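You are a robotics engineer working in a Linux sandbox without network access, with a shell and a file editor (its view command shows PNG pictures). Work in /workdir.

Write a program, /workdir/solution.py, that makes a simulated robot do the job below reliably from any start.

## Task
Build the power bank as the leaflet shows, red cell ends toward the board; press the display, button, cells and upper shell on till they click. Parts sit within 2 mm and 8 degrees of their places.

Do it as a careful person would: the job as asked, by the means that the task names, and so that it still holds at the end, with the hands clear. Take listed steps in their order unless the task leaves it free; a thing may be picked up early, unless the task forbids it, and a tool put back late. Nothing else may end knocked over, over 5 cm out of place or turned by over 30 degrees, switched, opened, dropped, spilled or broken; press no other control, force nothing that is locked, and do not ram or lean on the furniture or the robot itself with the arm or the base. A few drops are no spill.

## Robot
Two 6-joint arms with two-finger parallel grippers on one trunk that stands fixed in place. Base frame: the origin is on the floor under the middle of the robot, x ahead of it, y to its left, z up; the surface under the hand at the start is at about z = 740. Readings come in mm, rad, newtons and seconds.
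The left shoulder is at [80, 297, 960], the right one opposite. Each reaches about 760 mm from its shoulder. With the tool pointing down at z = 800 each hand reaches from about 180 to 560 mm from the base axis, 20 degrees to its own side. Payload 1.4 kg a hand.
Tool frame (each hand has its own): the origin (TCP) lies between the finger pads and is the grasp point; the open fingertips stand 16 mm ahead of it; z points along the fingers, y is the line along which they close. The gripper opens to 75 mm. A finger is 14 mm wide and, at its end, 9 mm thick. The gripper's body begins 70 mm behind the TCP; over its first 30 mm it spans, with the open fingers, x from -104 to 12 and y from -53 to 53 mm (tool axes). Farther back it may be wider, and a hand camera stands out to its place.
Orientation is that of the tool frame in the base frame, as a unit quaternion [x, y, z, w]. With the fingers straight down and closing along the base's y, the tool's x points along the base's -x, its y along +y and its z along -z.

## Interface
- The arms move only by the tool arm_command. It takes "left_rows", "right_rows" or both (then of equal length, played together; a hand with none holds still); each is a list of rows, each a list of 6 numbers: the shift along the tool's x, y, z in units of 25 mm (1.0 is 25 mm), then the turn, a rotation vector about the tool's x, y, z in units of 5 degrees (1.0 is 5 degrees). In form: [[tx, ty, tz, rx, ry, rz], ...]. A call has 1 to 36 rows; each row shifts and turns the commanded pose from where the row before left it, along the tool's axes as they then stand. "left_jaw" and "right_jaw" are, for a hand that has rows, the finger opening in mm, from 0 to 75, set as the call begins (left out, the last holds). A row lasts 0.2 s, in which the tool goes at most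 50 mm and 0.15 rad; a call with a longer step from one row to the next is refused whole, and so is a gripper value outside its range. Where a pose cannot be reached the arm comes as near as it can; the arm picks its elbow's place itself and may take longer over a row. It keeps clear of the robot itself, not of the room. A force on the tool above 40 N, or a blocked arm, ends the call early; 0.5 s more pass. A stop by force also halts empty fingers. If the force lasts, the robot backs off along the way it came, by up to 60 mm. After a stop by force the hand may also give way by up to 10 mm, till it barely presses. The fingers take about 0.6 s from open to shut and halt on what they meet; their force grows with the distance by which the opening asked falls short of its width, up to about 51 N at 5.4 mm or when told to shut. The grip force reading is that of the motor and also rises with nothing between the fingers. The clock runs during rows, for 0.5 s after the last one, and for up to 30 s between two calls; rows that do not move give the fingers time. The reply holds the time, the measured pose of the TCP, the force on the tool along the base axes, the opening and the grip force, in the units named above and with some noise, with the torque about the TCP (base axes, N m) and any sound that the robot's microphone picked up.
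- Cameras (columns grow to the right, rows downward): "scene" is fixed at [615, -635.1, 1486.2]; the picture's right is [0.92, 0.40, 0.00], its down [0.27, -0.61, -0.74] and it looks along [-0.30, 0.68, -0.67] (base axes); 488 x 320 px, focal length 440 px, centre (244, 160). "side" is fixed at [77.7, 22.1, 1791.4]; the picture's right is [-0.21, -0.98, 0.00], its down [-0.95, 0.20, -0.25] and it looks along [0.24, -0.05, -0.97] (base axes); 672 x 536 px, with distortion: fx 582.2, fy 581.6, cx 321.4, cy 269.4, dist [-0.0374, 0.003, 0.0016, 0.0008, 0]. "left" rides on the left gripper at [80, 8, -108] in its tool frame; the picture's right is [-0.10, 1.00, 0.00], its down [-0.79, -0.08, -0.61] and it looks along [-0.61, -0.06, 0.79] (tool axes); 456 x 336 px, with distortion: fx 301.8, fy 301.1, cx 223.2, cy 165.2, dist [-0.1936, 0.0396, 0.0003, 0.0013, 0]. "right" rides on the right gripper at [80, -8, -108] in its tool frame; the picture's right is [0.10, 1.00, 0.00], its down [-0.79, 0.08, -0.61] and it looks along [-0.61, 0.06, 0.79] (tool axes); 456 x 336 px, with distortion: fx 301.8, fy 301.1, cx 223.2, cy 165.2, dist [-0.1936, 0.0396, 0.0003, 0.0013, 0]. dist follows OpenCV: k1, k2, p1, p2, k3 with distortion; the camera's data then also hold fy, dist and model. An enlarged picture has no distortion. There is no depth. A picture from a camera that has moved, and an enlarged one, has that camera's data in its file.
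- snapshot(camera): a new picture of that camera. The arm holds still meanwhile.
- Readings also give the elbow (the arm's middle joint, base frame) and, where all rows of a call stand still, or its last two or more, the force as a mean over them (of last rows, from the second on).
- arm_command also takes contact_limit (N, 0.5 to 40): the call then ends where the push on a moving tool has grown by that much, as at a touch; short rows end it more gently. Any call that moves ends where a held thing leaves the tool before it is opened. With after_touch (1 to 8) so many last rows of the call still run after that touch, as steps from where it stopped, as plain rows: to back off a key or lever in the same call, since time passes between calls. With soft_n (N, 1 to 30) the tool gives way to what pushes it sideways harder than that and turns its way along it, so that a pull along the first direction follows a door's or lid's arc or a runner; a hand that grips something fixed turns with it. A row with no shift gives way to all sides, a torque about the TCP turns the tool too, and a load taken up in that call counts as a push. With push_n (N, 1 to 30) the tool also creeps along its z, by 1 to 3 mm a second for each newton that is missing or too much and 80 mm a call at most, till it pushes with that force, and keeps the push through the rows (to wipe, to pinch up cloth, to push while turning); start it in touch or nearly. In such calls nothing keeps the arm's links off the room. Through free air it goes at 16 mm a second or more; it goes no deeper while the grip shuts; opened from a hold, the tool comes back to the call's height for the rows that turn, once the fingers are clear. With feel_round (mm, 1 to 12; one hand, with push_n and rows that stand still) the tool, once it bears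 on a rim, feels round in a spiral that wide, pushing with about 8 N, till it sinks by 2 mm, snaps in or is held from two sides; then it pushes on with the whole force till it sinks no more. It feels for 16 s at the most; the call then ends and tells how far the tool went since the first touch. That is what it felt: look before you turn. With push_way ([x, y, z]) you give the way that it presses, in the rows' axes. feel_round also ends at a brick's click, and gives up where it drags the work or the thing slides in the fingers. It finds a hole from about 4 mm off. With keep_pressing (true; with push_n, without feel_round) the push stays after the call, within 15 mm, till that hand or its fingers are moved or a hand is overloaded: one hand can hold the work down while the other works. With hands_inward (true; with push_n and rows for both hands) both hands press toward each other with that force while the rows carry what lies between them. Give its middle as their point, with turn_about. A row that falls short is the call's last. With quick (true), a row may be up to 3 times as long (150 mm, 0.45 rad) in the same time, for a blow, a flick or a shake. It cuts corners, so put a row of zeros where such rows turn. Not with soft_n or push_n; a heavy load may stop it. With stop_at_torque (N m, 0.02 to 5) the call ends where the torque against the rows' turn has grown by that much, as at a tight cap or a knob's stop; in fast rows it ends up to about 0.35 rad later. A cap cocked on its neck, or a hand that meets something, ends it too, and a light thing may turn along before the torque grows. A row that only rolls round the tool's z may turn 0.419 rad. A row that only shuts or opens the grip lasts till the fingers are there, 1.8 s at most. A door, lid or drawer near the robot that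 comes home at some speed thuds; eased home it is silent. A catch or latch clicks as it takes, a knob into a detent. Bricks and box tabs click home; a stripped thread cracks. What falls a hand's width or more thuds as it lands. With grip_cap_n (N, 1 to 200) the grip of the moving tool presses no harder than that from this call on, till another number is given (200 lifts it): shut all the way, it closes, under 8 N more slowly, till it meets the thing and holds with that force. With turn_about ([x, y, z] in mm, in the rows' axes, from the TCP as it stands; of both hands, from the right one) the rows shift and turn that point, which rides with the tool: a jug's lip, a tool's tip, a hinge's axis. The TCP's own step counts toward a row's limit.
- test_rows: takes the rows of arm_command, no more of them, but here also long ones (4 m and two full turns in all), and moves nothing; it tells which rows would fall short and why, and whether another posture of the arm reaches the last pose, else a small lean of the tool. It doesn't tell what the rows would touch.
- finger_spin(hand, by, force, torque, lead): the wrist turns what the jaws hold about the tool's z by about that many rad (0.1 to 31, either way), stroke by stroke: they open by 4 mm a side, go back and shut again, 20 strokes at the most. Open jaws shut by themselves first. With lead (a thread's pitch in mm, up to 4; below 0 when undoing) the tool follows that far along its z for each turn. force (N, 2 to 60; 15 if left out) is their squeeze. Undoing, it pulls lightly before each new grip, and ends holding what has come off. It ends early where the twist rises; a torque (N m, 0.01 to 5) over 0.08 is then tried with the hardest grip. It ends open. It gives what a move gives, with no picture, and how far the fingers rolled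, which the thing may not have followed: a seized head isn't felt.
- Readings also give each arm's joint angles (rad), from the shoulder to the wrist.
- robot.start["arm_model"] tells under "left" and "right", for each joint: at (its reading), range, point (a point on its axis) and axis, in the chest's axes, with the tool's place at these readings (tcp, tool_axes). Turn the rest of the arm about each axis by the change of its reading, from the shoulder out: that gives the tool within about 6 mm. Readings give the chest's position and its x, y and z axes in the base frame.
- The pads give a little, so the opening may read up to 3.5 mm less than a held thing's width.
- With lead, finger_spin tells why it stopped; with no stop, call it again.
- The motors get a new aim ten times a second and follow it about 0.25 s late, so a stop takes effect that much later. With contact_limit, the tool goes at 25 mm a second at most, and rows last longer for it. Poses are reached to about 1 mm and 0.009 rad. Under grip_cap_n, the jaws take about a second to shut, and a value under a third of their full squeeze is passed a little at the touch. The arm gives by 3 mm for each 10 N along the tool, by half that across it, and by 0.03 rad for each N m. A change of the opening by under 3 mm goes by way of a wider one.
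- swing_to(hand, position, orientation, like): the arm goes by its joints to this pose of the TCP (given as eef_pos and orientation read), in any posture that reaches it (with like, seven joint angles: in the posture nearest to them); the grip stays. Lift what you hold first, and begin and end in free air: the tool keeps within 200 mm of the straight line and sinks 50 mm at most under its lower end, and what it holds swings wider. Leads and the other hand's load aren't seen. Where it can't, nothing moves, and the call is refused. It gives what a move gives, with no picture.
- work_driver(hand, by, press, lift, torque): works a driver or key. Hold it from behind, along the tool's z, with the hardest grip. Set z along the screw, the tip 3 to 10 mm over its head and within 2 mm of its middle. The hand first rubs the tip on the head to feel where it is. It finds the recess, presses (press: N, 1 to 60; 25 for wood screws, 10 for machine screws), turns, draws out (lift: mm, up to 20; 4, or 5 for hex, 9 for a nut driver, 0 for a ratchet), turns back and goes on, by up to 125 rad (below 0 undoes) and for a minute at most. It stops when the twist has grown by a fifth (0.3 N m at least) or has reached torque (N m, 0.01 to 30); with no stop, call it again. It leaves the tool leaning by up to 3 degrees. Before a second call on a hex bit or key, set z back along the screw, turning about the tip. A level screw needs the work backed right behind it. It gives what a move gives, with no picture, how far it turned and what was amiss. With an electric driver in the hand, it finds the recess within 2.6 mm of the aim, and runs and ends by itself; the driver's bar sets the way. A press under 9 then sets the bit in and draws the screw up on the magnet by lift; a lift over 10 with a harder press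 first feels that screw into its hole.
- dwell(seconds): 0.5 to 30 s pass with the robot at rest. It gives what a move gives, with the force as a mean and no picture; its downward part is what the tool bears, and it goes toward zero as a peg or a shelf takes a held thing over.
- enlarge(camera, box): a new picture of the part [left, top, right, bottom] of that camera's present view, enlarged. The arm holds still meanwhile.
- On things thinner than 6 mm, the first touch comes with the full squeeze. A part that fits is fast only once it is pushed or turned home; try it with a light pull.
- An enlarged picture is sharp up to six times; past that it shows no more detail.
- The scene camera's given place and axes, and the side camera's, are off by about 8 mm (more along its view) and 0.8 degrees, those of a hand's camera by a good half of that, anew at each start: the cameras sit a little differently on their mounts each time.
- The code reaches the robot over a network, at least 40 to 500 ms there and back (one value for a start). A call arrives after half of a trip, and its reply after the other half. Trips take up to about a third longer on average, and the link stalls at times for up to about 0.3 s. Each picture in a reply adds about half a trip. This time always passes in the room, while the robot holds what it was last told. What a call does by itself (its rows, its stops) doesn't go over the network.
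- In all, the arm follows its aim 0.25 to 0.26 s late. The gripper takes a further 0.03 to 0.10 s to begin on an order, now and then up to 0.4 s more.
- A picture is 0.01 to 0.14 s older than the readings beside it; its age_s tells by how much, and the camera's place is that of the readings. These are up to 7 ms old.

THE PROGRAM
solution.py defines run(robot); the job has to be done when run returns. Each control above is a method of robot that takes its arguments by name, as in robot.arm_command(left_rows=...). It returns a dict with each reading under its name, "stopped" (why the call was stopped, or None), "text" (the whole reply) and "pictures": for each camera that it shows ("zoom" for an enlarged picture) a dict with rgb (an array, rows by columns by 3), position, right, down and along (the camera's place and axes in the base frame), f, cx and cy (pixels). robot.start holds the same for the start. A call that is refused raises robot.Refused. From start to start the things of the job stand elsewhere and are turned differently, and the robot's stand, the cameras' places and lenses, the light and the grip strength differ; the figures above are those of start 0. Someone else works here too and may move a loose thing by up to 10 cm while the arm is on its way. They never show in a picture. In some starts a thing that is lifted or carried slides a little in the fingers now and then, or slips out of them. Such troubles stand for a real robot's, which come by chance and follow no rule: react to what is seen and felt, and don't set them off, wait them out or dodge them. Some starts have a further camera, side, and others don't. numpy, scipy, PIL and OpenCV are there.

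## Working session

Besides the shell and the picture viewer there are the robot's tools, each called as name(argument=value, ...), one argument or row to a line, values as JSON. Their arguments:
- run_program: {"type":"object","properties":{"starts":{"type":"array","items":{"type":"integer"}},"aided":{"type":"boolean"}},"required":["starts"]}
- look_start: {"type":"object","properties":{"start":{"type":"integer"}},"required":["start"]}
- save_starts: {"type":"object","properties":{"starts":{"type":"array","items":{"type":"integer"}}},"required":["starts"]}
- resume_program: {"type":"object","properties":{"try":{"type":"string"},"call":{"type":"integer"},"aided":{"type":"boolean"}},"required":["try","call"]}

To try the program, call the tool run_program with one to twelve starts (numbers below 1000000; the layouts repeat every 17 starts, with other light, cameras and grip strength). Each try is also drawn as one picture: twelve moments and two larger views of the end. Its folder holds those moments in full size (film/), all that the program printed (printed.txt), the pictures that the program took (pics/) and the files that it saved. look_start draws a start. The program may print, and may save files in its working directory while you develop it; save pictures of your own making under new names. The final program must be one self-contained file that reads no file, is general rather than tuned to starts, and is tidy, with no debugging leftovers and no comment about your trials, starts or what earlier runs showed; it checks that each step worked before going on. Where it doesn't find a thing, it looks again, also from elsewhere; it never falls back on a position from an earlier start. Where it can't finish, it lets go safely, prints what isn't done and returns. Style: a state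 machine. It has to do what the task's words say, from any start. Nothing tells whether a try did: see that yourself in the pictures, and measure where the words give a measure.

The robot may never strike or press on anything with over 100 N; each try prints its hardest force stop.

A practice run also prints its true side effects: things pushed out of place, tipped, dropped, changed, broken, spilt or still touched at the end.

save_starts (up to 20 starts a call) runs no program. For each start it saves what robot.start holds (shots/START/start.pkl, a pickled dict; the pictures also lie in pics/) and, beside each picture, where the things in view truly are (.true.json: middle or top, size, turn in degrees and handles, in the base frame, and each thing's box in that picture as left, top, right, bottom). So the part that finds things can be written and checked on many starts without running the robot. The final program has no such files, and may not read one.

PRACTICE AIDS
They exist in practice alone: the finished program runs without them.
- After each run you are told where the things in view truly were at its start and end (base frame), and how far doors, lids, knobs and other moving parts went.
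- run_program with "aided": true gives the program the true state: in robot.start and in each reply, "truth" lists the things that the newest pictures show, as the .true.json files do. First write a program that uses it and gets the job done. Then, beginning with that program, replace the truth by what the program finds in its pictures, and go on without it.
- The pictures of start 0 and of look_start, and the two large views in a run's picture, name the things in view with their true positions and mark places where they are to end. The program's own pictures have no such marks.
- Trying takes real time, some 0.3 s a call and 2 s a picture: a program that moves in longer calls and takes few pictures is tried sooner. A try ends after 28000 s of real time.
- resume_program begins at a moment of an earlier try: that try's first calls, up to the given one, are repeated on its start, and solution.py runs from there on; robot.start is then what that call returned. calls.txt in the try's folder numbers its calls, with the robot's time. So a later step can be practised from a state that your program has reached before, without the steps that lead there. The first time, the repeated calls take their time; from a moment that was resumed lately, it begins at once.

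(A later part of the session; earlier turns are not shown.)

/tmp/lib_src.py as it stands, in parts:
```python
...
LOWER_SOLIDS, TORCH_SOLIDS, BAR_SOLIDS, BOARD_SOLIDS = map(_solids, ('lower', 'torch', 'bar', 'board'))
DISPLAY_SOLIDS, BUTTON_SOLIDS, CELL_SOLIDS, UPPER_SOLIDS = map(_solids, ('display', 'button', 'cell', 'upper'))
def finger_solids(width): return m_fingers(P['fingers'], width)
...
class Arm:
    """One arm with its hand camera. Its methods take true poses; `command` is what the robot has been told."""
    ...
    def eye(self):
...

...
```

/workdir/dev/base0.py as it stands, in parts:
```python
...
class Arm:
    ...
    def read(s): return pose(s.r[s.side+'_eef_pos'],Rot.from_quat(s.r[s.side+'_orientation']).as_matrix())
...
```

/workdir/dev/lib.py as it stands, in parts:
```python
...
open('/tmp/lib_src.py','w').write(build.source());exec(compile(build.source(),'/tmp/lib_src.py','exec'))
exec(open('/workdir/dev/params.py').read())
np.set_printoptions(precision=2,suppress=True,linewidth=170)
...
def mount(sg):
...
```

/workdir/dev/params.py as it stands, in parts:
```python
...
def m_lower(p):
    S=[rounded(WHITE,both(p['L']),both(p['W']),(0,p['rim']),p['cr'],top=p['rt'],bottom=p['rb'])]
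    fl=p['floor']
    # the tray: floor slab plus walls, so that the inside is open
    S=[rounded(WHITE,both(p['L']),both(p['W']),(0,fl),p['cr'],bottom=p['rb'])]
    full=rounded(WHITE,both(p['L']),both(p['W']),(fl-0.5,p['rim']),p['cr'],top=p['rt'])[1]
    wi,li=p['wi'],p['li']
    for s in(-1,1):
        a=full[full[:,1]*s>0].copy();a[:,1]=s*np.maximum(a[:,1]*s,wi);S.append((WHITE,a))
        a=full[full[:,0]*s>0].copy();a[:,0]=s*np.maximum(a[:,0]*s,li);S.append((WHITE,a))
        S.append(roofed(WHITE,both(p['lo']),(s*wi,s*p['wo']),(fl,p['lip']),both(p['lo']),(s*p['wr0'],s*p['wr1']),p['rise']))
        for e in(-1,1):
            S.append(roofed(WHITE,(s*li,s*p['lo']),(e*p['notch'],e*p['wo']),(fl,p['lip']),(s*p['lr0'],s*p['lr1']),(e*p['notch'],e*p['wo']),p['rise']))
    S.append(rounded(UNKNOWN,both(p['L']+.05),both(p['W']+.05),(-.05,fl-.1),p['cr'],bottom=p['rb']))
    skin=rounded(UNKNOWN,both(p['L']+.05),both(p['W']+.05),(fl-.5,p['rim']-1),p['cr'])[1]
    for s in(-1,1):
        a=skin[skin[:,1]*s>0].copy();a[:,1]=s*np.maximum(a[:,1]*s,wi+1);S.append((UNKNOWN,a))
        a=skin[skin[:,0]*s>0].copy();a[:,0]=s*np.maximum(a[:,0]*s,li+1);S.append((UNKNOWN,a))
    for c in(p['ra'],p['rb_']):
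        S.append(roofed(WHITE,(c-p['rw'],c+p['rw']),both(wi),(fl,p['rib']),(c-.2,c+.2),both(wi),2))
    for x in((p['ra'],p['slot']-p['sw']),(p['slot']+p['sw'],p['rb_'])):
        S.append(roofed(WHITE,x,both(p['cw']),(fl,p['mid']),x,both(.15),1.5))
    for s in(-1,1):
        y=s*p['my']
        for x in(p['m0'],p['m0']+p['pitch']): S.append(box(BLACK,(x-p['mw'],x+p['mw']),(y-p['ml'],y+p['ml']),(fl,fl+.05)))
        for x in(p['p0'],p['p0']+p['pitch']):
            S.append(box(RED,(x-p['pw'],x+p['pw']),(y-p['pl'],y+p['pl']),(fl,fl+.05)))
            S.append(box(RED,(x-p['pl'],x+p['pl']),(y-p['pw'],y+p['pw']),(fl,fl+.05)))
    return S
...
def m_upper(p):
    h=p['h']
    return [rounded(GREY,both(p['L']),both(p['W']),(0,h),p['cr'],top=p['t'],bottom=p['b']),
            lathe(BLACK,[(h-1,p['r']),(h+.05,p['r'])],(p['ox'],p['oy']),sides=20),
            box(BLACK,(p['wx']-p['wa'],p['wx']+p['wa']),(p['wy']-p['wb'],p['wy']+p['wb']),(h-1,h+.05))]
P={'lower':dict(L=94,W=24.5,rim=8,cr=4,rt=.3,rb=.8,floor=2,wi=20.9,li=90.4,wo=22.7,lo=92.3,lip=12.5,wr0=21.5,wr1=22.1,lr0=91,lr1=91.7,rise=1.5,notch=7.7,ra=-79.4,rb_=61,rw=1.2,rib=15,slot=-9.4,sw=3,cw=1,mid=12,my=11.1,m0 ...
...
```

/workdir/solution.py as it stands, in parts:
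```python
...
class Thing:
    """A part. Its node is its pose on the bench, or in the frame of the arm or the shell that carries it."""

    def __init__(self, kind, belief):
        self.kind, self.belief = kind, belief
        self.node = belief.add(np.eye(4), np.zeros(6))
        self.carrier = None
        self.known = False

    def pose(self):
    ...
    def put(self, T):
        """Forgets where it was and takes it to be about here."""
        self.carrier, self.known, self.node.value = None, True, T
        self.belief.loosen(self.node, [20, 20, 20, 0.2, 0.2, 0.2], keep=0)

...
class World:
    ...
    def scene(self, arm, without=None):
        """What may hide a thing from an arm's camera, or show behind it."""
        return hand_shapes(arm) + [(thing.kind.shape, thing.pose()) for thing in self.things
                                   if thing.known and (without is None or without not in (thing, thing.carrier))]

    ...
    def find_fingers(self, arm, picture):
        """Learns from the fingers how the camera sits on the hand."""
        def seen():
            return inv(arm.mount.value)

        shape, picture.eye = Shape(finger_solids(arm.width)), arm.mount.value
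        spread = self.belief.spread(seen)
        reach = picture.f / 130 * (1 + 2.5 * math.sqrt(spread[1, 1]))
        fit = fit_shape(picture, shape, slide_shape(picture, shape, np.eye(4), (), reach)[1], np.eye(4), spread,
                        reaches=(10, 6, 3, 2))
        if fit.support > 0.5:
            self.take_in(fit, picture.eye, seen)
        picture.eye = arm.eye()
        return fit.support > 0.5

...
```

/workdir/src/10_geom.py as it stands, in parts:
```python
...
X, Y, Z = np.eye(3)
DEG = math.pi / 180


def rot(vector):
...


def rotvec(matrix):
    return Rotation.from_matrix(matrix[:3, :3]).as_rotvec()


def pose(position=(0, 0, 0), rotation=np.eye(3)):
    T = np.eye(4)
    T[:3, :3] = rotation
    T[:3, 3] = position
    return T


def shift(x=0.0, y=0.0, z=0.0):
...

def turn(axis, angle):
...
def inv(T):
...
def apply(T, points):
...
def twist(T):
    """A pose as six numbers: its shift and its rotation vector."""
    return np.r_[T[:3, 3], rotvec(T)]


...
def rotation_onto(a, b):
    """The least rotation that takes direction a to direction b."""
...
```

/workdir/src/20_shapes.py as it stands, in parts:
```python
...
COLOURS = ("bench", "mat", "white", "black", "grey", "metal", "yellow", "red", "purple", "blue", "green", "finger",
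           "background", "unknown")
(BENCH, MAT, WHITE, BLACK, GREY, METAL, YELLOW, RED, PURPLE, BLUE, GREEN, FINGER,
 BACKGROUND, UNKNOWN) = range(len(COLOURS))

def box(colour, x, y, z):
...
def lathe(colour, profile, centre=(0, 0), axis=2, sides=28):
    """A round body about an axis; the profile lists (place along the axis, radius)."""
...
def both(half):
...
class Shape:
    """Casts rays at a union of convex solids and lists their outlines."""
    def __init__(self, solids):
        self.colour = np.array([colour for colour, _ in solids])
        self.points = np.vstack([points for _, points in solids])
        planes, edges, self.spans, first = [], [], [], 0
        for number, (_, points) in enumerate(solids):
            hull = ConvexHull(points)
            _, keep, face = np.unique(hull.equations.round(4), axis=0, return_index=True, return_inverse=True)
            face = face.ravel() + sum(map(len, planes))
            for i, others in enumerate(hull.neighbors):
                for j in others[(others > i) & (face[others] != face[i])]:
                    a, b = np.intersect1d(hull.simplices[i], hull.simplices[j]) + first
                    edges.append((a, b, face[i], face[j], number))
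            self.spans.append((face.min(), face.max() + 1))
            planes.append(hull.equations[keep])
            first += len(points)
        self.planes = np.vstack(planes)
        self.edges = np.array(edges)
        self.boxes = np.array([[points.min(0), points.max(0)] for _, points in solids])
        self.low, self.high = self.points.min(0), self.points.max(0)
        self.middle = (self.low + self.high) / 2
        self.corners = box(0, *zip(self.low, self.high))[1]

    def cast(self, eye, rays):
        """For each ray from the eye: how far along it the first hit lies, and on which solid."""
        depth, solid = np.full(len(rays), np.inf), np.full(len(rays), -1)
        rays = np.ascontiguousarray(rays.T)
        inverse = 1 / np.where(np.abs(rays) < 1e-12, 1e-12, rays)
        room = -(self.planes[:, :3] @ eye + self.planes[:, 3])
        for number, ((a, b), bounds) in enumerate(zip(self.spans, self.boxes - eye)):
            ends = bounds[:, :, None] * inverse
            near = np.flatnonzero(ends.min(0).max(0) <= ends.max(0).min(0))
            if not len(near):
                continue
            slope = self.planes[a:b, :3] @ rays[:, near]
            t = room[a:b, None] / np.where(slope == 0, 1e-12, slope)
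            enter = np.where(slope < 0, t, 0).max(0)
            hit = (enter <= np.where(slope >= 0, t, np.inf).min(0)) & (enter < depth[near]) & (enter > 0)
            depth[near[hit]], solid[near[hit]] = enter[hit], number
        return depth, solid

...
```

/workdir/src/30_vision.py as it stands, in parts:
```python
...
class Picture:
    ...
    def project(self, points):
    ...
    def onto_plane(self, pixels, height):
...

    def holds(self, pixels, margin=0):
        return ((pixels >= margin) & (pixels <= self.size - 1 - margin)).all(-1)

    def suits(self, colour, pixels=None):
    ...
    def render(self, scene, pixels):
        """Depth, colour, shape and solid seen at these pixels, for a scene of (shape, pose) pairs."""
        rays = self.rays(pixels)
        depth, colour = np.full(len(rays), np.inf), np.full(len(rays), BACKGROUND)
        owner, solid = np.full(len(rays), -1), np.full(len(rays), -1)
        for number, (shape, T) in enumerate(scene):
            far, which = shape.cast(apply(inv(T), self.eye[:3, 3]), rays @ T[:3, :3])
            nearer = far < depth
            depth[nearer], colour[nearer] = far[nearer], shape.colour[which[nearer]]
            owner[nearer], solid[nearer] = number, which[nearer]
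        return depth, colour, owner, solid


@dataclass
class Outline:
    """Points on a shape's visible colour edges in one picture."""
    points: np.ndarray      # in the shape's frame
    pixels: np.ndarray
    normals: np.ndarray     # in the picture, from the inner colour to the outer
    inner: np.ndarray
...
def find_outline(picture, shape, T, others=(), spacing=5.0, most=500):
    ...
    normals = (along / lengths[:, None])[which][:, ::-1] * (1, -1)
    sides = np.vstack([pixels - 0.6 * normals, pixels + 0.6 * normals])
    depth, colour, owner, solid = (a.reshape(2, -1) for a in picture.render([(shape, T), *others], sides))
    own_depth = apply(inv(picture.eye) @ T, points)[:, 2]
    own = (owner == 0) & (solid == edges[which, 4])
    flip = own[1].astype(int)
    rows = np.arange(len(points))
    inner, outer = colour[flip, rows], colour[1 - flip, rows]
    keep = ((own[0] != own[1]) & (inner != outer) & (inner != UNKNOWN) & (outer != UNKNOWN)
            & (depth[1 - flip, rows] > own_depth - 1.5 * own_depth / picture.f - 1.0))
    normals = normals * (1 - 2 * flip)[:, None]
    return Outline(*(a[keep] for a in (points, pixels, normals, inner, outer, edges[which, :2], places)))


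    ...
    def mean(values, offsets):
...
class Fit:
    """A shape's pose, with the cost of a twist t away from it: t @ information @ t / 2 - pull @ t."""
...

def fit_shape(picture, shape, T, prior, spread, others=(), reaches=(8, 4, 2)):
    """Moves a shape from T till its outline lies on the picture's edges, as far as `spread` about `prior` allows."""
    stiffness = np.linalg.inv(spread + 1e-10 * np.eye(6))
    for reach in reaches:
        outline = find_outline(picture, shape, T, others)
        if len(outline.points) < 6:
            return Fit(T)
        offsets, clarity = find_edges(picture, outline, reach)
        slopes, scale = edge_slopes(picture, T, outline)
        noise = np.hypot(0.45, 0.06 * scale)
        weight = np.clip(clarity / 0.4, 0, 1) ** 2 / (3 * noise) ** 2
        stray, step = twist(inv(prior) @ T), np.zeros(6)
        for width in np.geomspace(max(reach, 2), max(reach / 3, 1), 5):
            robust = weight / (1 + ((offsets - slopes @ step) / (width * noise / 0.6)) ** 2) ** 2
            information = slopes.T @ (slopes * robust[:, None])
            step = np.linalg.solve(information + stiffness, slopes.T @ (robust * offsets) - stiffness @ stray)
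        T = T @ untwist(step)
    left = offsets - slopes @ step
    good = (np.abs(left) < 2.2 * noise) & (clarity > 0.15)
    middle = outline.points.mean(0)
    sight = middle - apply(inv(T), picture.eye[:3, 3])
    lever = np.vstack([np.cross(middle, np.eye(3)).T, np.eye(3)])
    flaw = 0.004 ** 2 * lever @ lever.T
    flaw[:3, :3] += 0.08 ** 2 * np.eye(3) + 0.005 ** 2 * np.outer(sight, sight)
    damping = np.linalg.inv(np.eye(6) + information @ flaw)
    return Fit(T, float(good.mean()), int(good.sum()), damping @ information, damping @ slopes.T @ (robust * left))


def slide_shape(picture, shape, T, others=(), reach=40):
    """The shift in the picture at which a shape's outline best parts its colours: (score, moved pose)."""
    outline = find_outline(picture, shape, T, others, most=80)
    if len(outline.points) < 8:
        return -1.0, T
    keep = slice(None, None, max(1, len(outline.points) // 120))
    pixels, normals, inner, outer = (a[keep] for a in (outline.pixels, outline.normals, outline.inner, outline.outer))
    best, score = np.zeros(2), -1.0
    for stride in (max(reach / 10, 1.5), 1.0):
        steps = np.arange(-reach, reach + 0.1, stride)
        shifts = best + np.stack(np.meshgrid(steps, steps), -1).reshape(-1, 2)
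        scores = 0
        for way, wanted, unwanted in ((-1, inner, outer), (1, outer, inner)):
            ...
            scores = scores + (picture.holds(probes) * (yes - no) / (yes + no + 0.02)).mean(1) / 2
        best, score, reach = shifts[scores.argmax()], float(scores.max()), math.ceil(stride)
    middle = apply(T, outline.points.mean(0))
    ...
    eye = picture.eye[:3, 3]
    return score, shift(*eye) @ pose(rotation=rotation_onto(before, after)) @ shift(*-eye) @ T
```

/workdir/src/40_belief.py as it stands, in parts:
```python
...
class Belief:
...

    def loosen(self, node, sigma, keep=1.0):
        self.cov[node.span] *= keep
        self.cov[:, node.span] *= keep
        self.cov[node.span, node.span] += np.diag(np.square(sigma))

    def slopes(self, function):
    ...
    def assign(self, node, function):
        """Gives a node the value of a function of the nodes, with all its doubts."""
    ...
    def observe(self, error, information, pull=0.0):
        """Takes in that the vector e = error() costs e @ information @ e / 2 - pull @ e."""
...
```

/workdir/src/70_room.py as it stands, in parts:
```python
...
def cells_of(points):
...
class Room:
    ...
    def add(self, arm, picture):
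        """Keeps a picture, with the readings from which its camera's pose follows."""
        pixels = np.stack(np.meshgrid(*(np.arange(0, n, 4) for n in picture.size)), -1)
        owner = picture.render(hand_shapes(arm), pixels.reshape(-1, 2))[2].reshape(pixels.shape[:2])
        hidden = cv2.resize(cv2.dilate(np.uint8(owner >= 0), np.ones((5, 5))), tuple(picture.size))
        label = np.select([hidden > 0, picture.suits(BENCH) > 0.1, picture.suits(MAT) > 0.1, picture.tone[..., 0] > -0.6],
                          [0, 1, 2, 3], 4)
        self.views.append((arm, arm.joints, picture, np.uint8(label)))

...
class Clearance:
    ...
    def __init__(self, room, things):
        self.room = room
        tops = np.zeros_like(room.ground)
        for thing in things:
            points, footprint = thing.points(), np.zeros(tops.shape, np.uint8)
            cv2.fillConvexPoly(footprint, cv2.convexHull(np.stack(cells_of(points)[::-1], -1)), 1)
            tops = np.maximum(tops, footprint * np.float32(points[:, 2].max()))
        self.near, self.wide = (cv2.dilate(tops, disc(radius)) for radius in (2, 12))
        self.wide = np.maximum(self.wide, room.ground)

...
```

View /workdir/tmp/a.png

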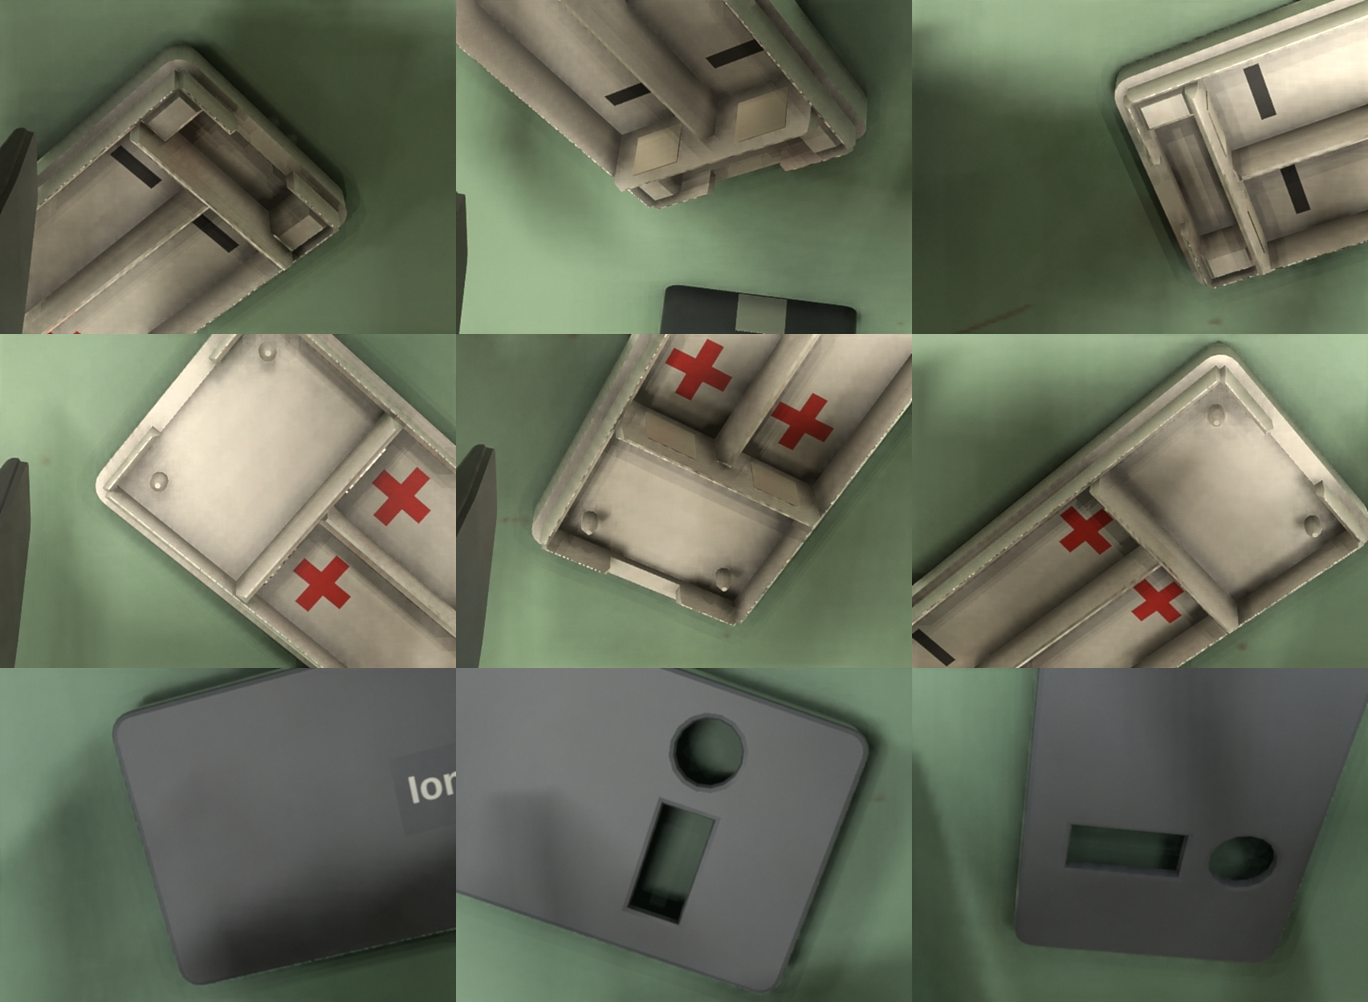

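```bash
cd /workdir; python3 - <<'E'
import re
def sub(f,a,b,n=1):
    s=open(f).read();assert a in s,(f,a);open(f,'w').write(s.replace(a,b) if n==0 else s.replace(a,b,n))
sub('src/10_geom.py','''    return Rotation.from_matrix(matrix[:3, :3]).as_rotvec()
''','''    (xx, xy, xz), (yx, yy, yz), (zx, zy, zz) = matrix[:3, :3].tolist()
    axis, cosine = (zy - yz, xz - zx, yx - xy), xx + yy + zz - 1
    if cosine < -1.8:
        return Rotation.from_matrix(matrix[:3, :3]).as_rotvec()
    sine = math.hypot(*axis) + 1e-300
    return np.array(axis) * (math.atan2(sine, cosine) / sine)
''')
sub('src/10_geom.py','''def pose(position=(0, 0, 0), rotation=np.eye(3)):
    T = np.eye(4)
''','''def pose(position=(0, 0, 0), rotation=np.eye(3)):
    T = SAME.copy()
''')
sub('src/10_geom.py','DEG = math.pi / 180\n','SAME = np.eye(4)\nDEG = math.pi / 180\n')
sub('src/10_geom.py','np.r_[T[:3, 3], rotvec(T)]','np.concatenate([T[:3, 3], rotvec(T)])')
sub('src/20_shapes.py','''           "background", "unknown")
(BENCH, MAT, WHITE, BLACK, GREY, METAL, YELLOW, RED, PURPLE, BLUE, GREEN, FINGER,
 BACKGROUND, UNKNOWN)''','''           "background", "hole", "unknown")
(BENCH, MAT, WHITE, BLACK, GREY, METAL, YELLOW, RED, PURPLE, BLUE, GREEN, FINGER,
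 BACKGROUND, HOLE, UNKNOWN)''')
sub('src/20_shapes.py','''        depth, solid = np.full(len(rays), np.inf), np.full(len(rays), -1)
        rays = np.ascontiguousarray(rays.T)
        inverse = 1 / np.where(np.abs(rays) < 1e-12, 1e-12, rays)
        room = -(self.planes[:, :3] @ eye + self.planes[:, 3])
        for number, ((a, b), bounds) in enumerate(zip(self.spans, self.boxes - eye)):
            ends = bounds[:, :, None] * inverse
            near = np.flatnonzero(ends.min(0).max(0) <= ends.max(0).min(0))
            if not len(near):
                continue
''','''        def crossing(low, high, inverse):
            first, second = (low - eye)[:, None] * inverse, (high - eye)[:, None] * inverse
            return np.minimum(first, second).max(0) <= np.maximum(first, second).min(0)

        depth, solid = np.full(len(rays), np.inf), np.full(len(rays), -1)
        rays = np.ascontiguousarray(rays.T)
        inverse = 1 / np.where(np.abs(rays) < 1e-12, 1e-12, rays)
        some = np.flatnonzero(crossing(self.low, self.high, inverse))
        inverse = np.ascontiguousarray(inverse[:, some])
        room = -(self.planes[:, :3] @ eye + self.planes[:, 3])
        for number, ((a, b), bounds) in enumerate(zip(self.spans, self.boxes) if len(some) else ()):
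            near = some[crossing(*bounds, inverse)]
''')
sub('src/20_shapes.py','''        self.colour = np.array([colour for colour, _ in solids])
''','''        self.solids = solids
        self.colour = np.array([colour for colour, _ in solids])
''')
sub('src/20_shapes.py','''        self.corners =''','''        self.reach = float(np.linalg.norm(self.high - self.middle))
        self.corners =''')
sub('src/30_vision.py','(inner != UNKNOWN) & (outer != UNKNOWN)','(inner < HOLE) & (outer < HOLE)')
sub('src/30_vision.py','''    def holds(self, pixels, margin=0):''','''    def scale(self, point):
        """Pixels to the mm at a point."""
        return self.f / max(apply(inv(self.eye), point)[2], 20)

    def holds(self, pixels, margin=0):''')
sub('src/30_vision.py','''        return depth, colour, owner, solid

''','''        return depth, colour, owner, solid

    def covered(self, scene, margin):
        """The pixels that a scene covers, with so many more about them."""
        pixels = np.stack(np.meshgrid(*(np.arange(0.5, n, 2) for n in self.size)), -1)
        owner = self.render(scene, pixels.reshape(-1, 2))[2].reshape(pixels.shape[:2])
        return cv2.resize(cv2.dilate(np.uint8(owner >= 0), np.ones((margin | 1,) * 2)), tuple(self.size)) > 0

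''')
sub('src/25_palette.py','''    FINGER:''','''    HOLE: [(-1.6, -0.1, -0.05, 0.45, 0.12, 0.1)],
    FINGER:''')
sub('src/40_belief.py','''    def loosen(self, node, sigma, keep=1.0):
        self.cov[node.span] *= keep
        self.cov[:, node.span] *= keep
        self.cov[node.span, node.span] += np.diag(np.square(sigma))
''','''    def loosen(self, node, spread, keep=1.0):
        """Adds to a node's doubts, given as sigmas or as a covariance, and keeps a share of the old ones."""
        self.cov[node.span] *= keep
        self.cov[:, node.span] *= keep
        self.cov[node.span, node.span] += spread if np.ndim(spread) == 2 else np.diag(np.square(spread))
''')
sub('src/70_room.py','''        pixels = np.stack(np.meshgrid(*(np.arange(0, n, 4) for n in picture.size)), -1)
        owner = picture.render(hand_shapes(arm), pixels.reshape(-1, 2))[2].reshape(pixels.shape[:2])
        hidden = cv2.resize(cv2.dilate(np.uint8(owner >= 0), np.ones((5, 5))), tuple(picture.size))
        label = np.select([hidden > 0, picture''','''        hidden = picture.covered(hand_shapes(arm), 9)
        label = np.select([hidden, picture''')
sub('src/70_room.py','''            points, footprint = thing.points(), np.zeros(tops.shape, np.uint8)
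            cv2.fillConvexPoly(footprint, cv2.convexHull(np.stack(cells_of(points)[::-1], -1)), 1)
            tops = np.maximum(tops, footprint * np.float32(points[:, 2].max()))
''','''            T = thing.pose()
            solids += [apply(T, points) for _, points in thing.kind.solids]
        for points in sorted(solids, key=lambda points: points[:, 2].max()):
            cv2.fillConvexPoly(tops, cv2.convexHull(np.stack(cells_of(points)[::-1], -1)), points[:, 2].max())
''')
sub('src/70_room.py','tops = np.zeros_like(room.ground)','tops, solids = np.zeros_like(room.ground), []')
# models
sub('dev/params.py','''    for s in(-1,1):
        y=s*p['my']''','''    S.append(box(WHITE,(p['rb_'],li),both(wi),(fl,5)))
    for s in(-1,1):
        S.append(box(WHITE,(-li,p['ra']),(s*14.6,s*wi),(fl,10)))
        S.append(lathe(WHITE,[(5,1.8),(8,1.8),(10,.5)],(84.5,s*15),sides=8))
    for s in(-1,1):
        y=s*p['my']''')
sub('dev/params.py','lathe(BLACK,[(h-1,p','lathe(HOLE,[(h-1,p')
sub('dev/params.py',"box(BLACK,(p['wx']-p['wa']","box(HOLE,(p['wx']-p['wa']")
E
cat > src/23_kinds.py <<'E'
# ---------------------------------------------------------------------------
# The parts: how they can lie, how they are held and where they belong
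# ---------------------------------------------------------------------------

FINGERTIP = np.array([1.0, 0.0, 16.0])
HALF_TURNS = (SAME, turn(Z, math.pi))


@dataclass(eq=False)
class Grasp:
    G: np.ndarray       # the tool in the part's frame
    width: float
    fits: bool          # whether the part can go into the shell in this grasp
    cost: float


def grasps(tips, closing, width, way=-Z, fits=True, cost=0.0):
    """The two grasps, half a turn apart, that bring the fingertips to a point of the part."""
    frames = [np.c_[np.cross(y, way), y, way] for y in (closing, -closing)]
    return [Grasp(pose(tips - axes @ FINGERTIP, axes), width, fits, cost) for axes in frames]


def pinches(point, closing, width, past=3.0, cost=0.0):
    """Grasps from all round a closing axis, with the fingertips so many mm past a point of the part."""
    ways = [rot(closing * angle) @ (X if abs(closing[2]) > 0.5 else -Z) for angle in np.arange(24) * 15 * DEG]
    return [grasp for way in ways for grasp in grasps(point + past * way, closing, width, way, False, cost)]


@dataclass(eq=False)
class Kind:
    name: str
    solids: list
    colour: int                 # the colour by which it is sought
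    grasps: list
    faces: tuple = (-Z,)        # its directions that can point down while it rests, upright first
    turns: tuple = (SAME,)      # the turns that leave it alike
    spin: int = None            # the axis about which it is round
    number: int = 1
    entry: float = 0.0          # how far over its seat it begins to touch the shell
    release: float = 0.0        # how far over its seat it is let go
    play: float = 4.0           # how far each finger can draw back from it there
    click: float = 0.0          # how hard it may be pressed for its click, in N; 0 where it has none

    def __post_init__(self):
        self.shape = Shape(self.solids)

    def face_down(self, T):
        return min(self.faces, key=lambda face: T[2, :3] @ face)

    def resting(self, face, point, yaw):
        """Its pose on a face, with its middle over a point of the surface."""
        T = turn(Z, yaw) @ pose(rotation=rotation_onto(face, -Z) if face[2] < 0.9 else rot(math.pi * X))
        middle, foot = apply(T, self.shape.middle), apply(T, self.shape.points)[:, 2].min()
        return pose(np.asarray(point) - (middle[0], middle[1], foot)) @ T


LOWER = Kind("lower shell", LOWER_SOLIDS, WHITE, grasps((0, 0, 2), Y, 48.7, fits=False))
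TORCH = Kind("torch", TORCH_SOLIDS, YELLOW,
             grasps((0, 0, 12), X, 9) + grasps((0, 0, 12), Y, 28, cost=0.3)
             + pinches((0, 0, 8.5), X, 9) + pinches((0, 0, 8.5), Y, 28) + pinches((0, 0, 8.5), Z, 17),
             faces=(-Z, Z, X, -X, Y, -Y), entry=13, release=1.5)
BAR = Kind("contact bar", BAR_SOLIDS, BLACK,
           grasps((0, 0, 11), X, 5) + grasps((0, 0, 11.5), Y, 41, cost=0.3)
           + pinches((0, 0, 8), X, 5) + pinches((0, 0, 8), Y, 41) + pinches((0, 0, 8), Z, 16),
           faces=(-Z, Z, X, Y), turns=HALF_TURNS, entry=11, release=1.5)
BOARD = Kind("board", BOARD_SOLIDS, GREEN,
             grasps((6, 0, 3.2), Y, 14)
             + [g for g in pinches((6.5, 0, 6), Y, 14) + pinches((1.9, -3, 5.5), X, 23.4, cost=0.3) if g.G[2, 2] < -0.6]
             + pinches((0, 0, 0.7), Y, 40, cost=1.0),
             faces=(-Z, Z, X), entry=10, release=1, play=2.5)
DISPLAY = Kind("display", DISPLAY_SOLIDS, BLUE,
               grasps((0, 0, 9.5), X, 11) + grasps((0, 0, 8), Y, 22, cost=0.3)
               + pinches((0, 0, 7), X, 11) + pinches((0, 0, 7), Y, 22) + pinches((0, 0, 7), Z, 14),
               faces=(-Z, Z, X, Y), turns=HALF_TURNS, entry=8, click=12)
BUTTON = Kind("button", BUTTON_SOLIDS, RED,
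              grasps((0, 0, 9), X, 8.9) + pinches((0, 0, 7.5), Y, 8.9),
              faces=(-Z, Z, X), turns=tuple(turn(Z, a) for a in np.arange(12) * 30 * DEG), spin=2, entry=6, click=12)
CELL = Kind("cell", CELL_SOLIDS, PURPLE,
            grasps((0, 0, -2), Y, 18.4) + pinches((0, 0, 0), Y, 18.4, 4) + pinches((0, 0, 0), X, 65, cost=0.5),
            spin=0, number=4, entry=16, release=5, play=1.8, click=18)
UPPER = Kind("upper shell", UPPER_SOLIDS, GREY,
             grasps((0, 0, 7), Y, 48.3) + pinches((0, 0, 8), Y, 48.3),
             entry=17, click=28)
KINDS = (LOWER, UPPER, BOARD, TORCH, CELL, DISPLAY, BAR, BUTTON)

# The leaflet's steps: each part with its seat in the lower shell, whose x points to the board.
STEPS = ((TORCH, shift(-85.5, 0, 2.4)), (BAR, shift(-9.4, 0, 2.3)), (BOARD, shift(76.5, 0, 5)),
         (DISPLAY, shift(69.3, -7.1, 7)), (BUTTON, shift(69.3, 13, 9.5)),
         *((CELL, shift(x, y, 11.7)) for x in (-45.1, 26.5) for y in (-11.1, 11.1)),
         (UPPER, shift(0, 0, 7.3)))


E
cat > src/60_world.py <<'E'
# ---------------------------------------------------------------------------
# The things on the bench
# ---------------------------------------------------------------------------

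BENCH_TOP, MAT_THICKNESS = 740.0, 3.0
FINGER_SHAPES = [Shape([(UNKNOWN, points) for _, points in finger_solids(0) if points[:, 1].mean() * sign > 0])
                 for sign in (1, -1)]
GRIPPER_BODY = Shape([box(UNKNOWN, (-104, 15), both(60), (-100, -58))])


def hand_shapes(arm):
    hand = arm.pose()
    return [(GRIPPER_BODY, hand)] + [(shape, hand @ shift(y=sign * arm.width / 2))
                                     for shape, sign in zip(FINGER_SHAPES, (1, -1))]


@dataclass
class Ground:
    """What a thing rests on: how far that rises over the bench, and the doubt in its height and its slope."""
    rise: float = 0.0
    mm: float = 0.3
    slope: float = 0.004


class Thing:
    """A part. Its node is its pose on the bench, or in the frame of the arm or the shell that carries it."""

    def __init__(self, kind, belief):
        self.kind, self.belief = kind, belief
        self.node = belief.add(SAME, np.zeros(6))
        self.carrier = None
        self.known = False

    def pose(self):
        return self.node.value if self.carrier is None else self.carrier.pose() @ self.node.value

    def middle(self):
        return apply(self.pose(), self.kind.shape.middle)

    def points(self):
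        return apply(self.pose(), self.kind.shape.points)

    def hand_to(self, carrier):
        self.belief.assign(self.node, self.pose if carrier is None else lambda: inv(carrier.pose()) @ self.pose())
        self.carrier = carrier

    def slack(self, mm, angle, off_plane=0.1):
        """The covariance of its sliding and turning so far between the pads or on the bench, and a share of it off them."""
        normal = self.node.value[1 if isinstance(self.carrier, Arm) else 2, :3]
        along = np.outer(normal, normal)
        plane, visible = np.eye(3) - along, np.diag([float(axis != self.kind.spin) for axis in range(3)])
        motion = block_diag(mm * (plane + off_plane * along), angle * visible @ (along + off_plane * plane))
        motion[:3] += np.cross(self.kind.shape.middle, motion[3:].T).T
        return motion @ motion.T

    def loosen(self, *amounts):
        self.belief.loosen(self.node, self.slack(*amounts))

    def put(self, T, carrier=None, sigma=(20, 20, 20, 0.25, 0.25, 0.25)):
        """Forgets where it was and takes it to be about here."""
        self.carrier, self.known, self.node.value = carrier, True, T
        self.belief.loosen(self.node, sigma, keep=0)

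    def rest(self, ground):
        """Takes in that it rests on some ground, but not in what is plainly seen to be otherwise."""
        face, points = self.kind.face_down(self.pose()), self.kind.shape.points
        foot = self.kind.shape.middle + face * ((points - self.kind.shape.middle) @ face).max()
        level = np.array([axis for axis in np.eye(3) if abs(axis @ face) < 0.5])
        sigma = np.array([ground.slope, ground.slope, ground.mm])
        if self.kind.spin is not None and not face[self.kind.spin]:
            sigma[:2][level[:, self.kind.spin] == 0] = 0.004

        def error():
            return np.r_[level @ self.pose()[2, :3], apply(self.pose(), foot)[2] - BENCH_TOP - ground.rise]

        odd = error() ** 2 > 9 * (self.belief.spread(error).diagonal() + sigma ** 2)
        self.belief.observe(error, np.diag(1 / (sigma ** 2 + odd * error() ** 2)))


class World:
    def __init__(self, robot):
        self.belief = Belief()
        self.arms = [Arm(robot, self.belief, side) for side in ("left", "right")]
        self.things = [Thing(kind, self.belief) for kind in KINDS for _ in range(kind.number)]
        self.shell = self.things[0]
        self.seated = {}    # the things that sit in their seats, by the number of their step

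    def riders(self, carrier):
        return [thing for thing in self.things if thing.known and thing.carrier is carrier]

    def loose(self, kind):
        return [thing for thing in self.things if thing.kind is kind and thing not in self.seated.values()]

    def whole_shape(self, thing):
        """A thing's shape, with all that sits in it."""
        added = [(colour, apply(rider.node.value, points)) for rider in self.seated.values() if rider.carrier is thing
                 for colour, points in rider.kind.solids]
        return Shape(thing.kind.solids + added) if added else thing.kind.shape

    def scene(self, arm, without=None):
        """What may hide a thing from an arm's camera, or show behind it."""
        gone = [without, *(self.seated.values() if without is self.shell or not self.shell.known else ())]
        return hand_shapes(arm) + [(thing.kind.shape, thing.pose()) for thing in self.things
                                   if thing.known and thing not in gone]

    def take_in(self, arm, thing, picture, fit):
        back = inv(fit.T) @ picture.eye
        self.belief.observe(lambda: twist(back @ inv(arm.eye()) @ thing.pose()), fit.information, fit.pull)
        picture.eye = arm.eye()

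    def find_fingers(self, arm, picture):
        """Learns from the fingers how the camera sits on the hand."""
        shape, picture.eye = Shape(finger_solids(arm.width)), arm.mount.value
        spread = self.belief.spread(lambda: inv(arm.mount.value))
        reach = picture.f / 130 * (1 + 2.5 * math.sqrt(spread[1, 1]))
        fit = fit_shape(picture, shape, slide_shape(picture, shape, SAME, (), reach), SAME, spread)
        if fit.support > 0.5:
            back = inv(fit.T) @ picture.eye
            self.belief.observe(lambda: twist(back @ inv(arm.mount.value)), fit.information, fit.pull)
        picture.eye = arm.eye()
        return fit.support > 0.5

    def doubt(self, arm, thing):
        """The covariance of a thing's pose as an arm's camera sees it."""
        return self.belief.spread(lambda: inv(arm.eye()) @ thing.pose())

    def measure(self, arm, thing, picture, slack):
        """Seeks a thing in a picture where it should be, then up to `slack` mm from there; tells whether it is found."""
        picture.eye = arm.eye()
        shape, T, others = self.whole_shape(thing), thing.pose(), self.scene(arm, thing)
        spread = self.doubt(arm, thing)

        def seek(mm):
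            loose = spread + thing.slack(mm, min(mm / shape.reach, 0.2))
            reach = 2.5 * picture.scale(thing.middle()) * math.sqrt(loose.diagonal()[:3].max())
            return fit_shape(picture, shape, slide_shape(picture, shape, T, others, reach), T, loose, others)

        fit = seek(0.7)
        if fit.support < 0.85:
            fit = max((fit.support + 0.08, 0, fit), *((wide.support, 1, wide) for wide in [seek(slack / 2)]))[2]
        if fit.support < 0.5 or fit.count < 15:
            return False
        stray = twist(inv(T) @ fit.T)
        if stray @ np.linalg.solve(np.eye(6) + fit.information @ spread, fit.information @ stray) > 20:
            moved = np.linalg.norm(apply(fit.T, shape.middle) - apply(T, shape.middle))
            thing.loosen(0.3 + moved, 0.005 + np.linalg.norm(stray[3:]))
        self.take_in(arm, thing, picture, fit)
        return True

    def see(self, arm, thing, slack=6.0, points=None):
        """Measures a thing in a new picture of it, or of these points."""
        margin = 3 + slack + 2 * math.sqrt(self.doubt(arm, thing).diagonal()[:3].max())
        return self.measure(arm, thing, arm.picture(thing.points() if points is None else points, margin), slack)


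E
cat > src/65_search.py <<'E'
# ---------------------------------------------------------------------------
# Finding things
# ---------------------------------------------------------------------------

class Window:
    """A square grid of samples about a point of a picture, to compare a shape's colours with."""

    def __init__(self, picture, shape, point, others, margin, grain):
        self.picture, self.shape = picture, shape
        self.step = max(grain * picture.scale(point), 1.0)
        self.half, self.margin = (math.ceil(mm * picture.scale(point) / self.step) for mm in (1.2 * shape.reach, margin))
        offsets = self.step * np.arange(-self.half - self.margin, self.half + self.margin + 1)
        self.pixels = picture.project(point) + np.stack(np.meshgrid(offsets, offsets), -1)
        behind = picture.render(others, self.pixels.reshape(-1, 2))[1].reshape(self.pixels.shape[:2])
        self.visible = picture.holds(self.pixels) & (behind != UNKNOWN)
        self.bare = self.visible & (behind == BACKGROUND)
        other = np.maximum(picture.suits(behind, self.pixels), picture.suits(BACKGROUND, self.pixels)) + 0.01
        self.gains = {}
        for colour in set(shape.colour) - {UNKNOWN}:
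            own = picture.suits(colour, self.pixels)
            self.gains[colour] = np.float32(self.visible * (own - other) / (own + other))
        if HOLE in self.gains:
            self.gains[HOLE] = -self.gains[shape.colour[0]]

    def colours(self, T, pixels):
        return self.picture.render([(self.shape, T)], pixels.reshape(-1, 2))[1].reshape(pixels.shape[:2])

    def best_shift(self, T):
        """The shape's score where it fits best, and its pose moved there across the bench."""
        drawn = self.colours(T, self.pixels[self.margin:-self.margin, self.margin:-self.margin])
        scores = sum(cv2.matchTemplate(gain, np.float32(drawn == colour), cv2.TM_CCORR) for colour, gain in self.gains.items())
        moved = (np.unravel_index(scores.argmax(), scores.shape)[::-1] - np.full(2, self.margin)) * self.step
        middle = apply(T, self.shape.middle)
        there = self.picture.onto_plane(self.picture.project(middle) + moved, middle[2])[0]
        return float(scores.max()), pose(there - middle) @ T

    def likeness(self, T):
        """How well the colours in and about the shape suit it, up to 1, and the share of it that is in view."""
        drawn = self.colours(T, self.pixels)
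        inside = drawn != BACKGROUND
        rim = cv2.dilate(np.uint8(inside), np.ones((2 * self.margin + 1,) * 2)) > cv2.dilate(np.uint8(inside), np.ones((3, 3)))
        own = sum(gain[drawn == colour].sum() for colour, gain in self.gains.items())
        spill = (self.gains[self.shape.colour[0]][rim] > 0).sum()
        counted = (inside & self.visible & (drawn != UNKNOWN)).sum()
        return (own - spill) / (counted + spill + 1), (inside & self.visible).sum() / (inside.sum() + 1)


def likeness(picture, shape, T, others):
    return Window(picture, shape, apply(T, shape.middle), others, 4, shape.reach / 70).likeness(T)


@dataclass
class Match:
    fit: Fit
    likeness: float
    in_view: float

    def quality(self):
        return self.likeness + self.fit.support / 2

    def sure(self):
        return self.likeness > 0.45 and self.fit.support > 0.6 and self.fit.count >= 15 and self.in_view > 0.7


def recognise(picture, kind, shape, point, others):
    """Tries a shape in all the ways in which it can rest near a point of the bench; gives the best match."""
    window = Window(picture, shape, point + 8 * Z, others, shape.reach, shape.reach / 22)
    guesses = []
    for face in kind.faces:
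        yaws = np.arange(1 if kind.spin is not None and face[kind.spin] else 24) * 15 * DEG
        tries = [window.best_shift(kind.resting(face, point, yaw)) for yaw in yaws]
        guesses += [(score, T) for k, (score, T) in enumerate(tries)
                    if score >= max(tries[k - 1][0], tries[(k + 1) % len(tries)][0])]
    guesses.sort(key=lambda guess: -guess[0])
    matches = []
    for score, T in guesses[:4]:
        if score < 0.6 * guesses[0][0]:
            break
        middle = apply(T, shape.middle)
        near = Window(picture, shape, middle, others, shape.reach / 6, shape.reach / 35)
        turned = (pose(middle) @ turn(Z, yaw * DEG) @ pose(-middle) @ T for yaw in (0, -3, 3, -6, 6, -9, 9))
        T = max(map(near.best_shift, turned), key=lambda guess: guess[0])[1]
        tilt = 0.05 if shape.reach > 50 else 0.12
        fit = fit_shape(picture, shape, T, T, np.diag(np.square([5, 5, 5, tilt, tilt, tilt])), others)
        matches.append(Match(fit, *likeness(picture, shape, fit.T, others)))
    return max(matches, key=Match.quality, default=Match(Fit(SAME), -1, 0))


def patches(picture, kind, scene):
    """Points of the bench at which a patch of a kind's colour lies amid bench or mat, the largest first."""
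    own, ground, covered = picture.suits(kind.colour), picture.suits(BACKGROUND), picture.covered(scene, 5)
    mask = cv2.morphologyEx(np.uint8((own > 0.1) & (own > ground) & ~covered), cv2.MORPH_CLOSE, np.ones((3, 3)))
    _, _, sizes, centres = cv2.connectedComponentsWithStats(mask)
    reach, found = kind.shape.reach, []
    ring = (reach + 8) * np.array([(math.cos(a), math.sin(a), 0) for a in np.arange(24) * 15 * DEG])
    for (_, _, width, height, area), centre in zip(sizes[1:], centres[1:]):
        point = picture.onto_plane(centre, BENCH_TOP + 8)[0]
        scale = picture.scale(point)
        if area < max(5, (0.15 * reach * scale) ** 2) or max(width, height) > (3 * reach * kind.number + 10) * scale:
            continue
        around = picture.project(point + ring)
        u, v = np.int32(around[picture.holds(around)].T)
        if (ground[v, u] > 0.03).sum() > 0.35 * (~covered[v, u]).sum():
            found.append((-area, len(found), point - 8 * Z))
    return [point for _, _, point in sorted(found)]


def ground_under(picture, shape, T, others):
    """What a thing rests on, judged by the colours about its foot."""
    foot = apply(T, shape.corners) * (1, 1, 0)
    foot = cv2.convexHull(np.float32(foot[:, :2]))[:, 0]
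    rim = np.linspace(foot, np.roll(foot, 1, 0), 8).reshape(-1, 2)
    away = rim - rim.mean(0)
    rim += 4 * away / np.linalg.norm(away, axis=1, keepdims=True)
    pixels = picture.project(np.c_[rim, np.full(len(rim), BENCH_TOP)])
    owner = picture.render([(shape, T), *others], pixels)[2]
    free = picture.holds(pixels) & ((owner < 0) | (owner > len(FINGER_SHAPES) + 1))
    bench, mat = (picture.suits(colour, pixels[free]) for colour in (BENCH, MAT))
    bench, mat = (((a > b) & (a > 0.005)).sum() / (free.sum() + 0.1) for a, b in ((bench, mat), (mat, bench)))
    if bench + mat < 0.6:
        return Ground(5, 6, 0.25)
    return Ground() if mat < 0.03 and bench > 0.8 else Ground(MAT_THICKNESS * mat / (bench + mat), 1.3, 0.05)


class Finder:
    def __init__(self, world):
        self.world = world
        self.misses = []    # kinds and places at which a thing was looked for closely, in vain

    def adopt(self, arm, thing, picture, match):
        ground = ground_under(picture, self.world.whole_shape(thing), match.fit.T, self.world.scene(arm, thing))
        thing.put(match.fit.T)
        self.world.take_in(arm, thing, picture, match.fit)
        thing.rest(ground)

    def examine(self, arm, thing, point):
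        """Looks closely at a point of the bench, and takes a thing to be there if it surely shows."""
        shape = self.world.whole_shape(thing)
        for _ in range(2):
            picture = arm.picture([point + 8 * Z], 1.2 * shape.reach + 12)
            match = recognise(picture, thing.kind, shape, point, self.world.scene(arm, thing))
            middle = apply(match.fit.T, shape.middle)
            if match.likeness < 0.3 or picture.holds(picture.project(apply(match.fit.T, shape.points))).all():
                break
            point = np.r_[middle[:2], BENCH_TOP]
        misses = sum(kind is thing.kind and np.linalg.norm(middle - place) < 12 for kind, place in self.misses)
        found = match.sure() and misses < 2
        if found:
            self.adopt(arm, thing, picture, match)
        return found

    def in_view(self, arm, thing, picture):
        pixels = picture.project(apply(thing.pose(), thing.kind.shape.corners))
        return (picture.holds(pixels) & (picture.render(hand_shapes(arm), pixels)[2] < 0)).all()

    def spot(self, arm, picture):
        """Goes through a wide picture: measures the loose things known to be in it, and seeks the missing ones."""
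        for kind in KINDS:
            for thing in self.world.loose(kind):
                picture.eye = arm.eye()
                if thing.known and thing.carrier is None and self.in_view(arm, thing, picture):
                    thing.known = self.world.see(arm, thing)
        for kind in KINDS:
            tried = []
            while missing := [thing for thing in self.world.loose(kind) if not thing.known]:
                picture.eye = arm.eye()
                points = [point for point in patches(picture, kind, self.world.scene(arm))
                          if all(np.linalg.norm(point - old) > 0.6 * kind.shape.reach for old in tried)]
                if not points or len(tried) >= 5 + kind.number:
                    break
                tried.append(points[0])
                self.examine(arm, missing[0], points[0])

    def confirm(self, arm, thing):
        """Looks at a thing from near by; tells whether it lies as was thought, and else learns how it does."""
        shape, point = self.world.whole_shape(thing), np.r_[thing.middle()[:2], BENCH_TOP]
        picture = arm.picture(thing.points(), 14)
        seen = self.world.measure(arm, thing, picture, 10)
        others = self.world.scene(arm, thing)
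        match = recognise(picture, thing.kind, shape, point, others)
        if match.sure() and not (seen and match.likeness < likeness(picture, shape, thing.pose(), others)[0] + 0.06):
            self.adopt(arm, thing, picture, match)
            return False
        if not seen:
            self.lose(arm, thing)
        return seen

    def lose(self, arm, thing):
        """Notes that a thing is not where it was, and looks round for it."""
        self.misses.append((thing.kind, thing.middle()))
        thing.hand_to(None)
        thing.known = False
        self.spot(arm, arm.picture())


E
python3 - <<'E'
def sub(f,a,b,n=1):
    s=open(f).read();assert a in s,(f,a);open(f,'w').write(s.replace(a,b) if n==0 else s.replace(a,b,n))
sub('/workdir/src/30_vision.py','reaches=(8, 4, 2)','reaches=(10, 6, 3, 2)')
sub('/workdir/src/30_vision.py','''"""The shift in the picture at which a shape's outline best parts its colours: (score, moved pose)."""''','''"""A shape's pose, moved across the picture to where its outline best parts its colours."""''')
sub('/workdir/src/30_vision.py','return -1.0, T','return T')
sub('/workdir/src/30_vision.py','best, score = np.zeros(2), -1.0','best = np.zeros(2)')
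sub('/workdir/src/30_vision.py','best, score, reach = shifts[scores.argmax()], float(scores.max()), math.ceil(stride)','best, reach = shifts[(scores - 1e-4 * np.abs(shifts).sum(1)).argmax()], math.ceil(stride)')
sub('/workdir/src/30_vision.py','return score, shift(*eye)','return shift(*eye)')
E
```

```text
(no output)
```

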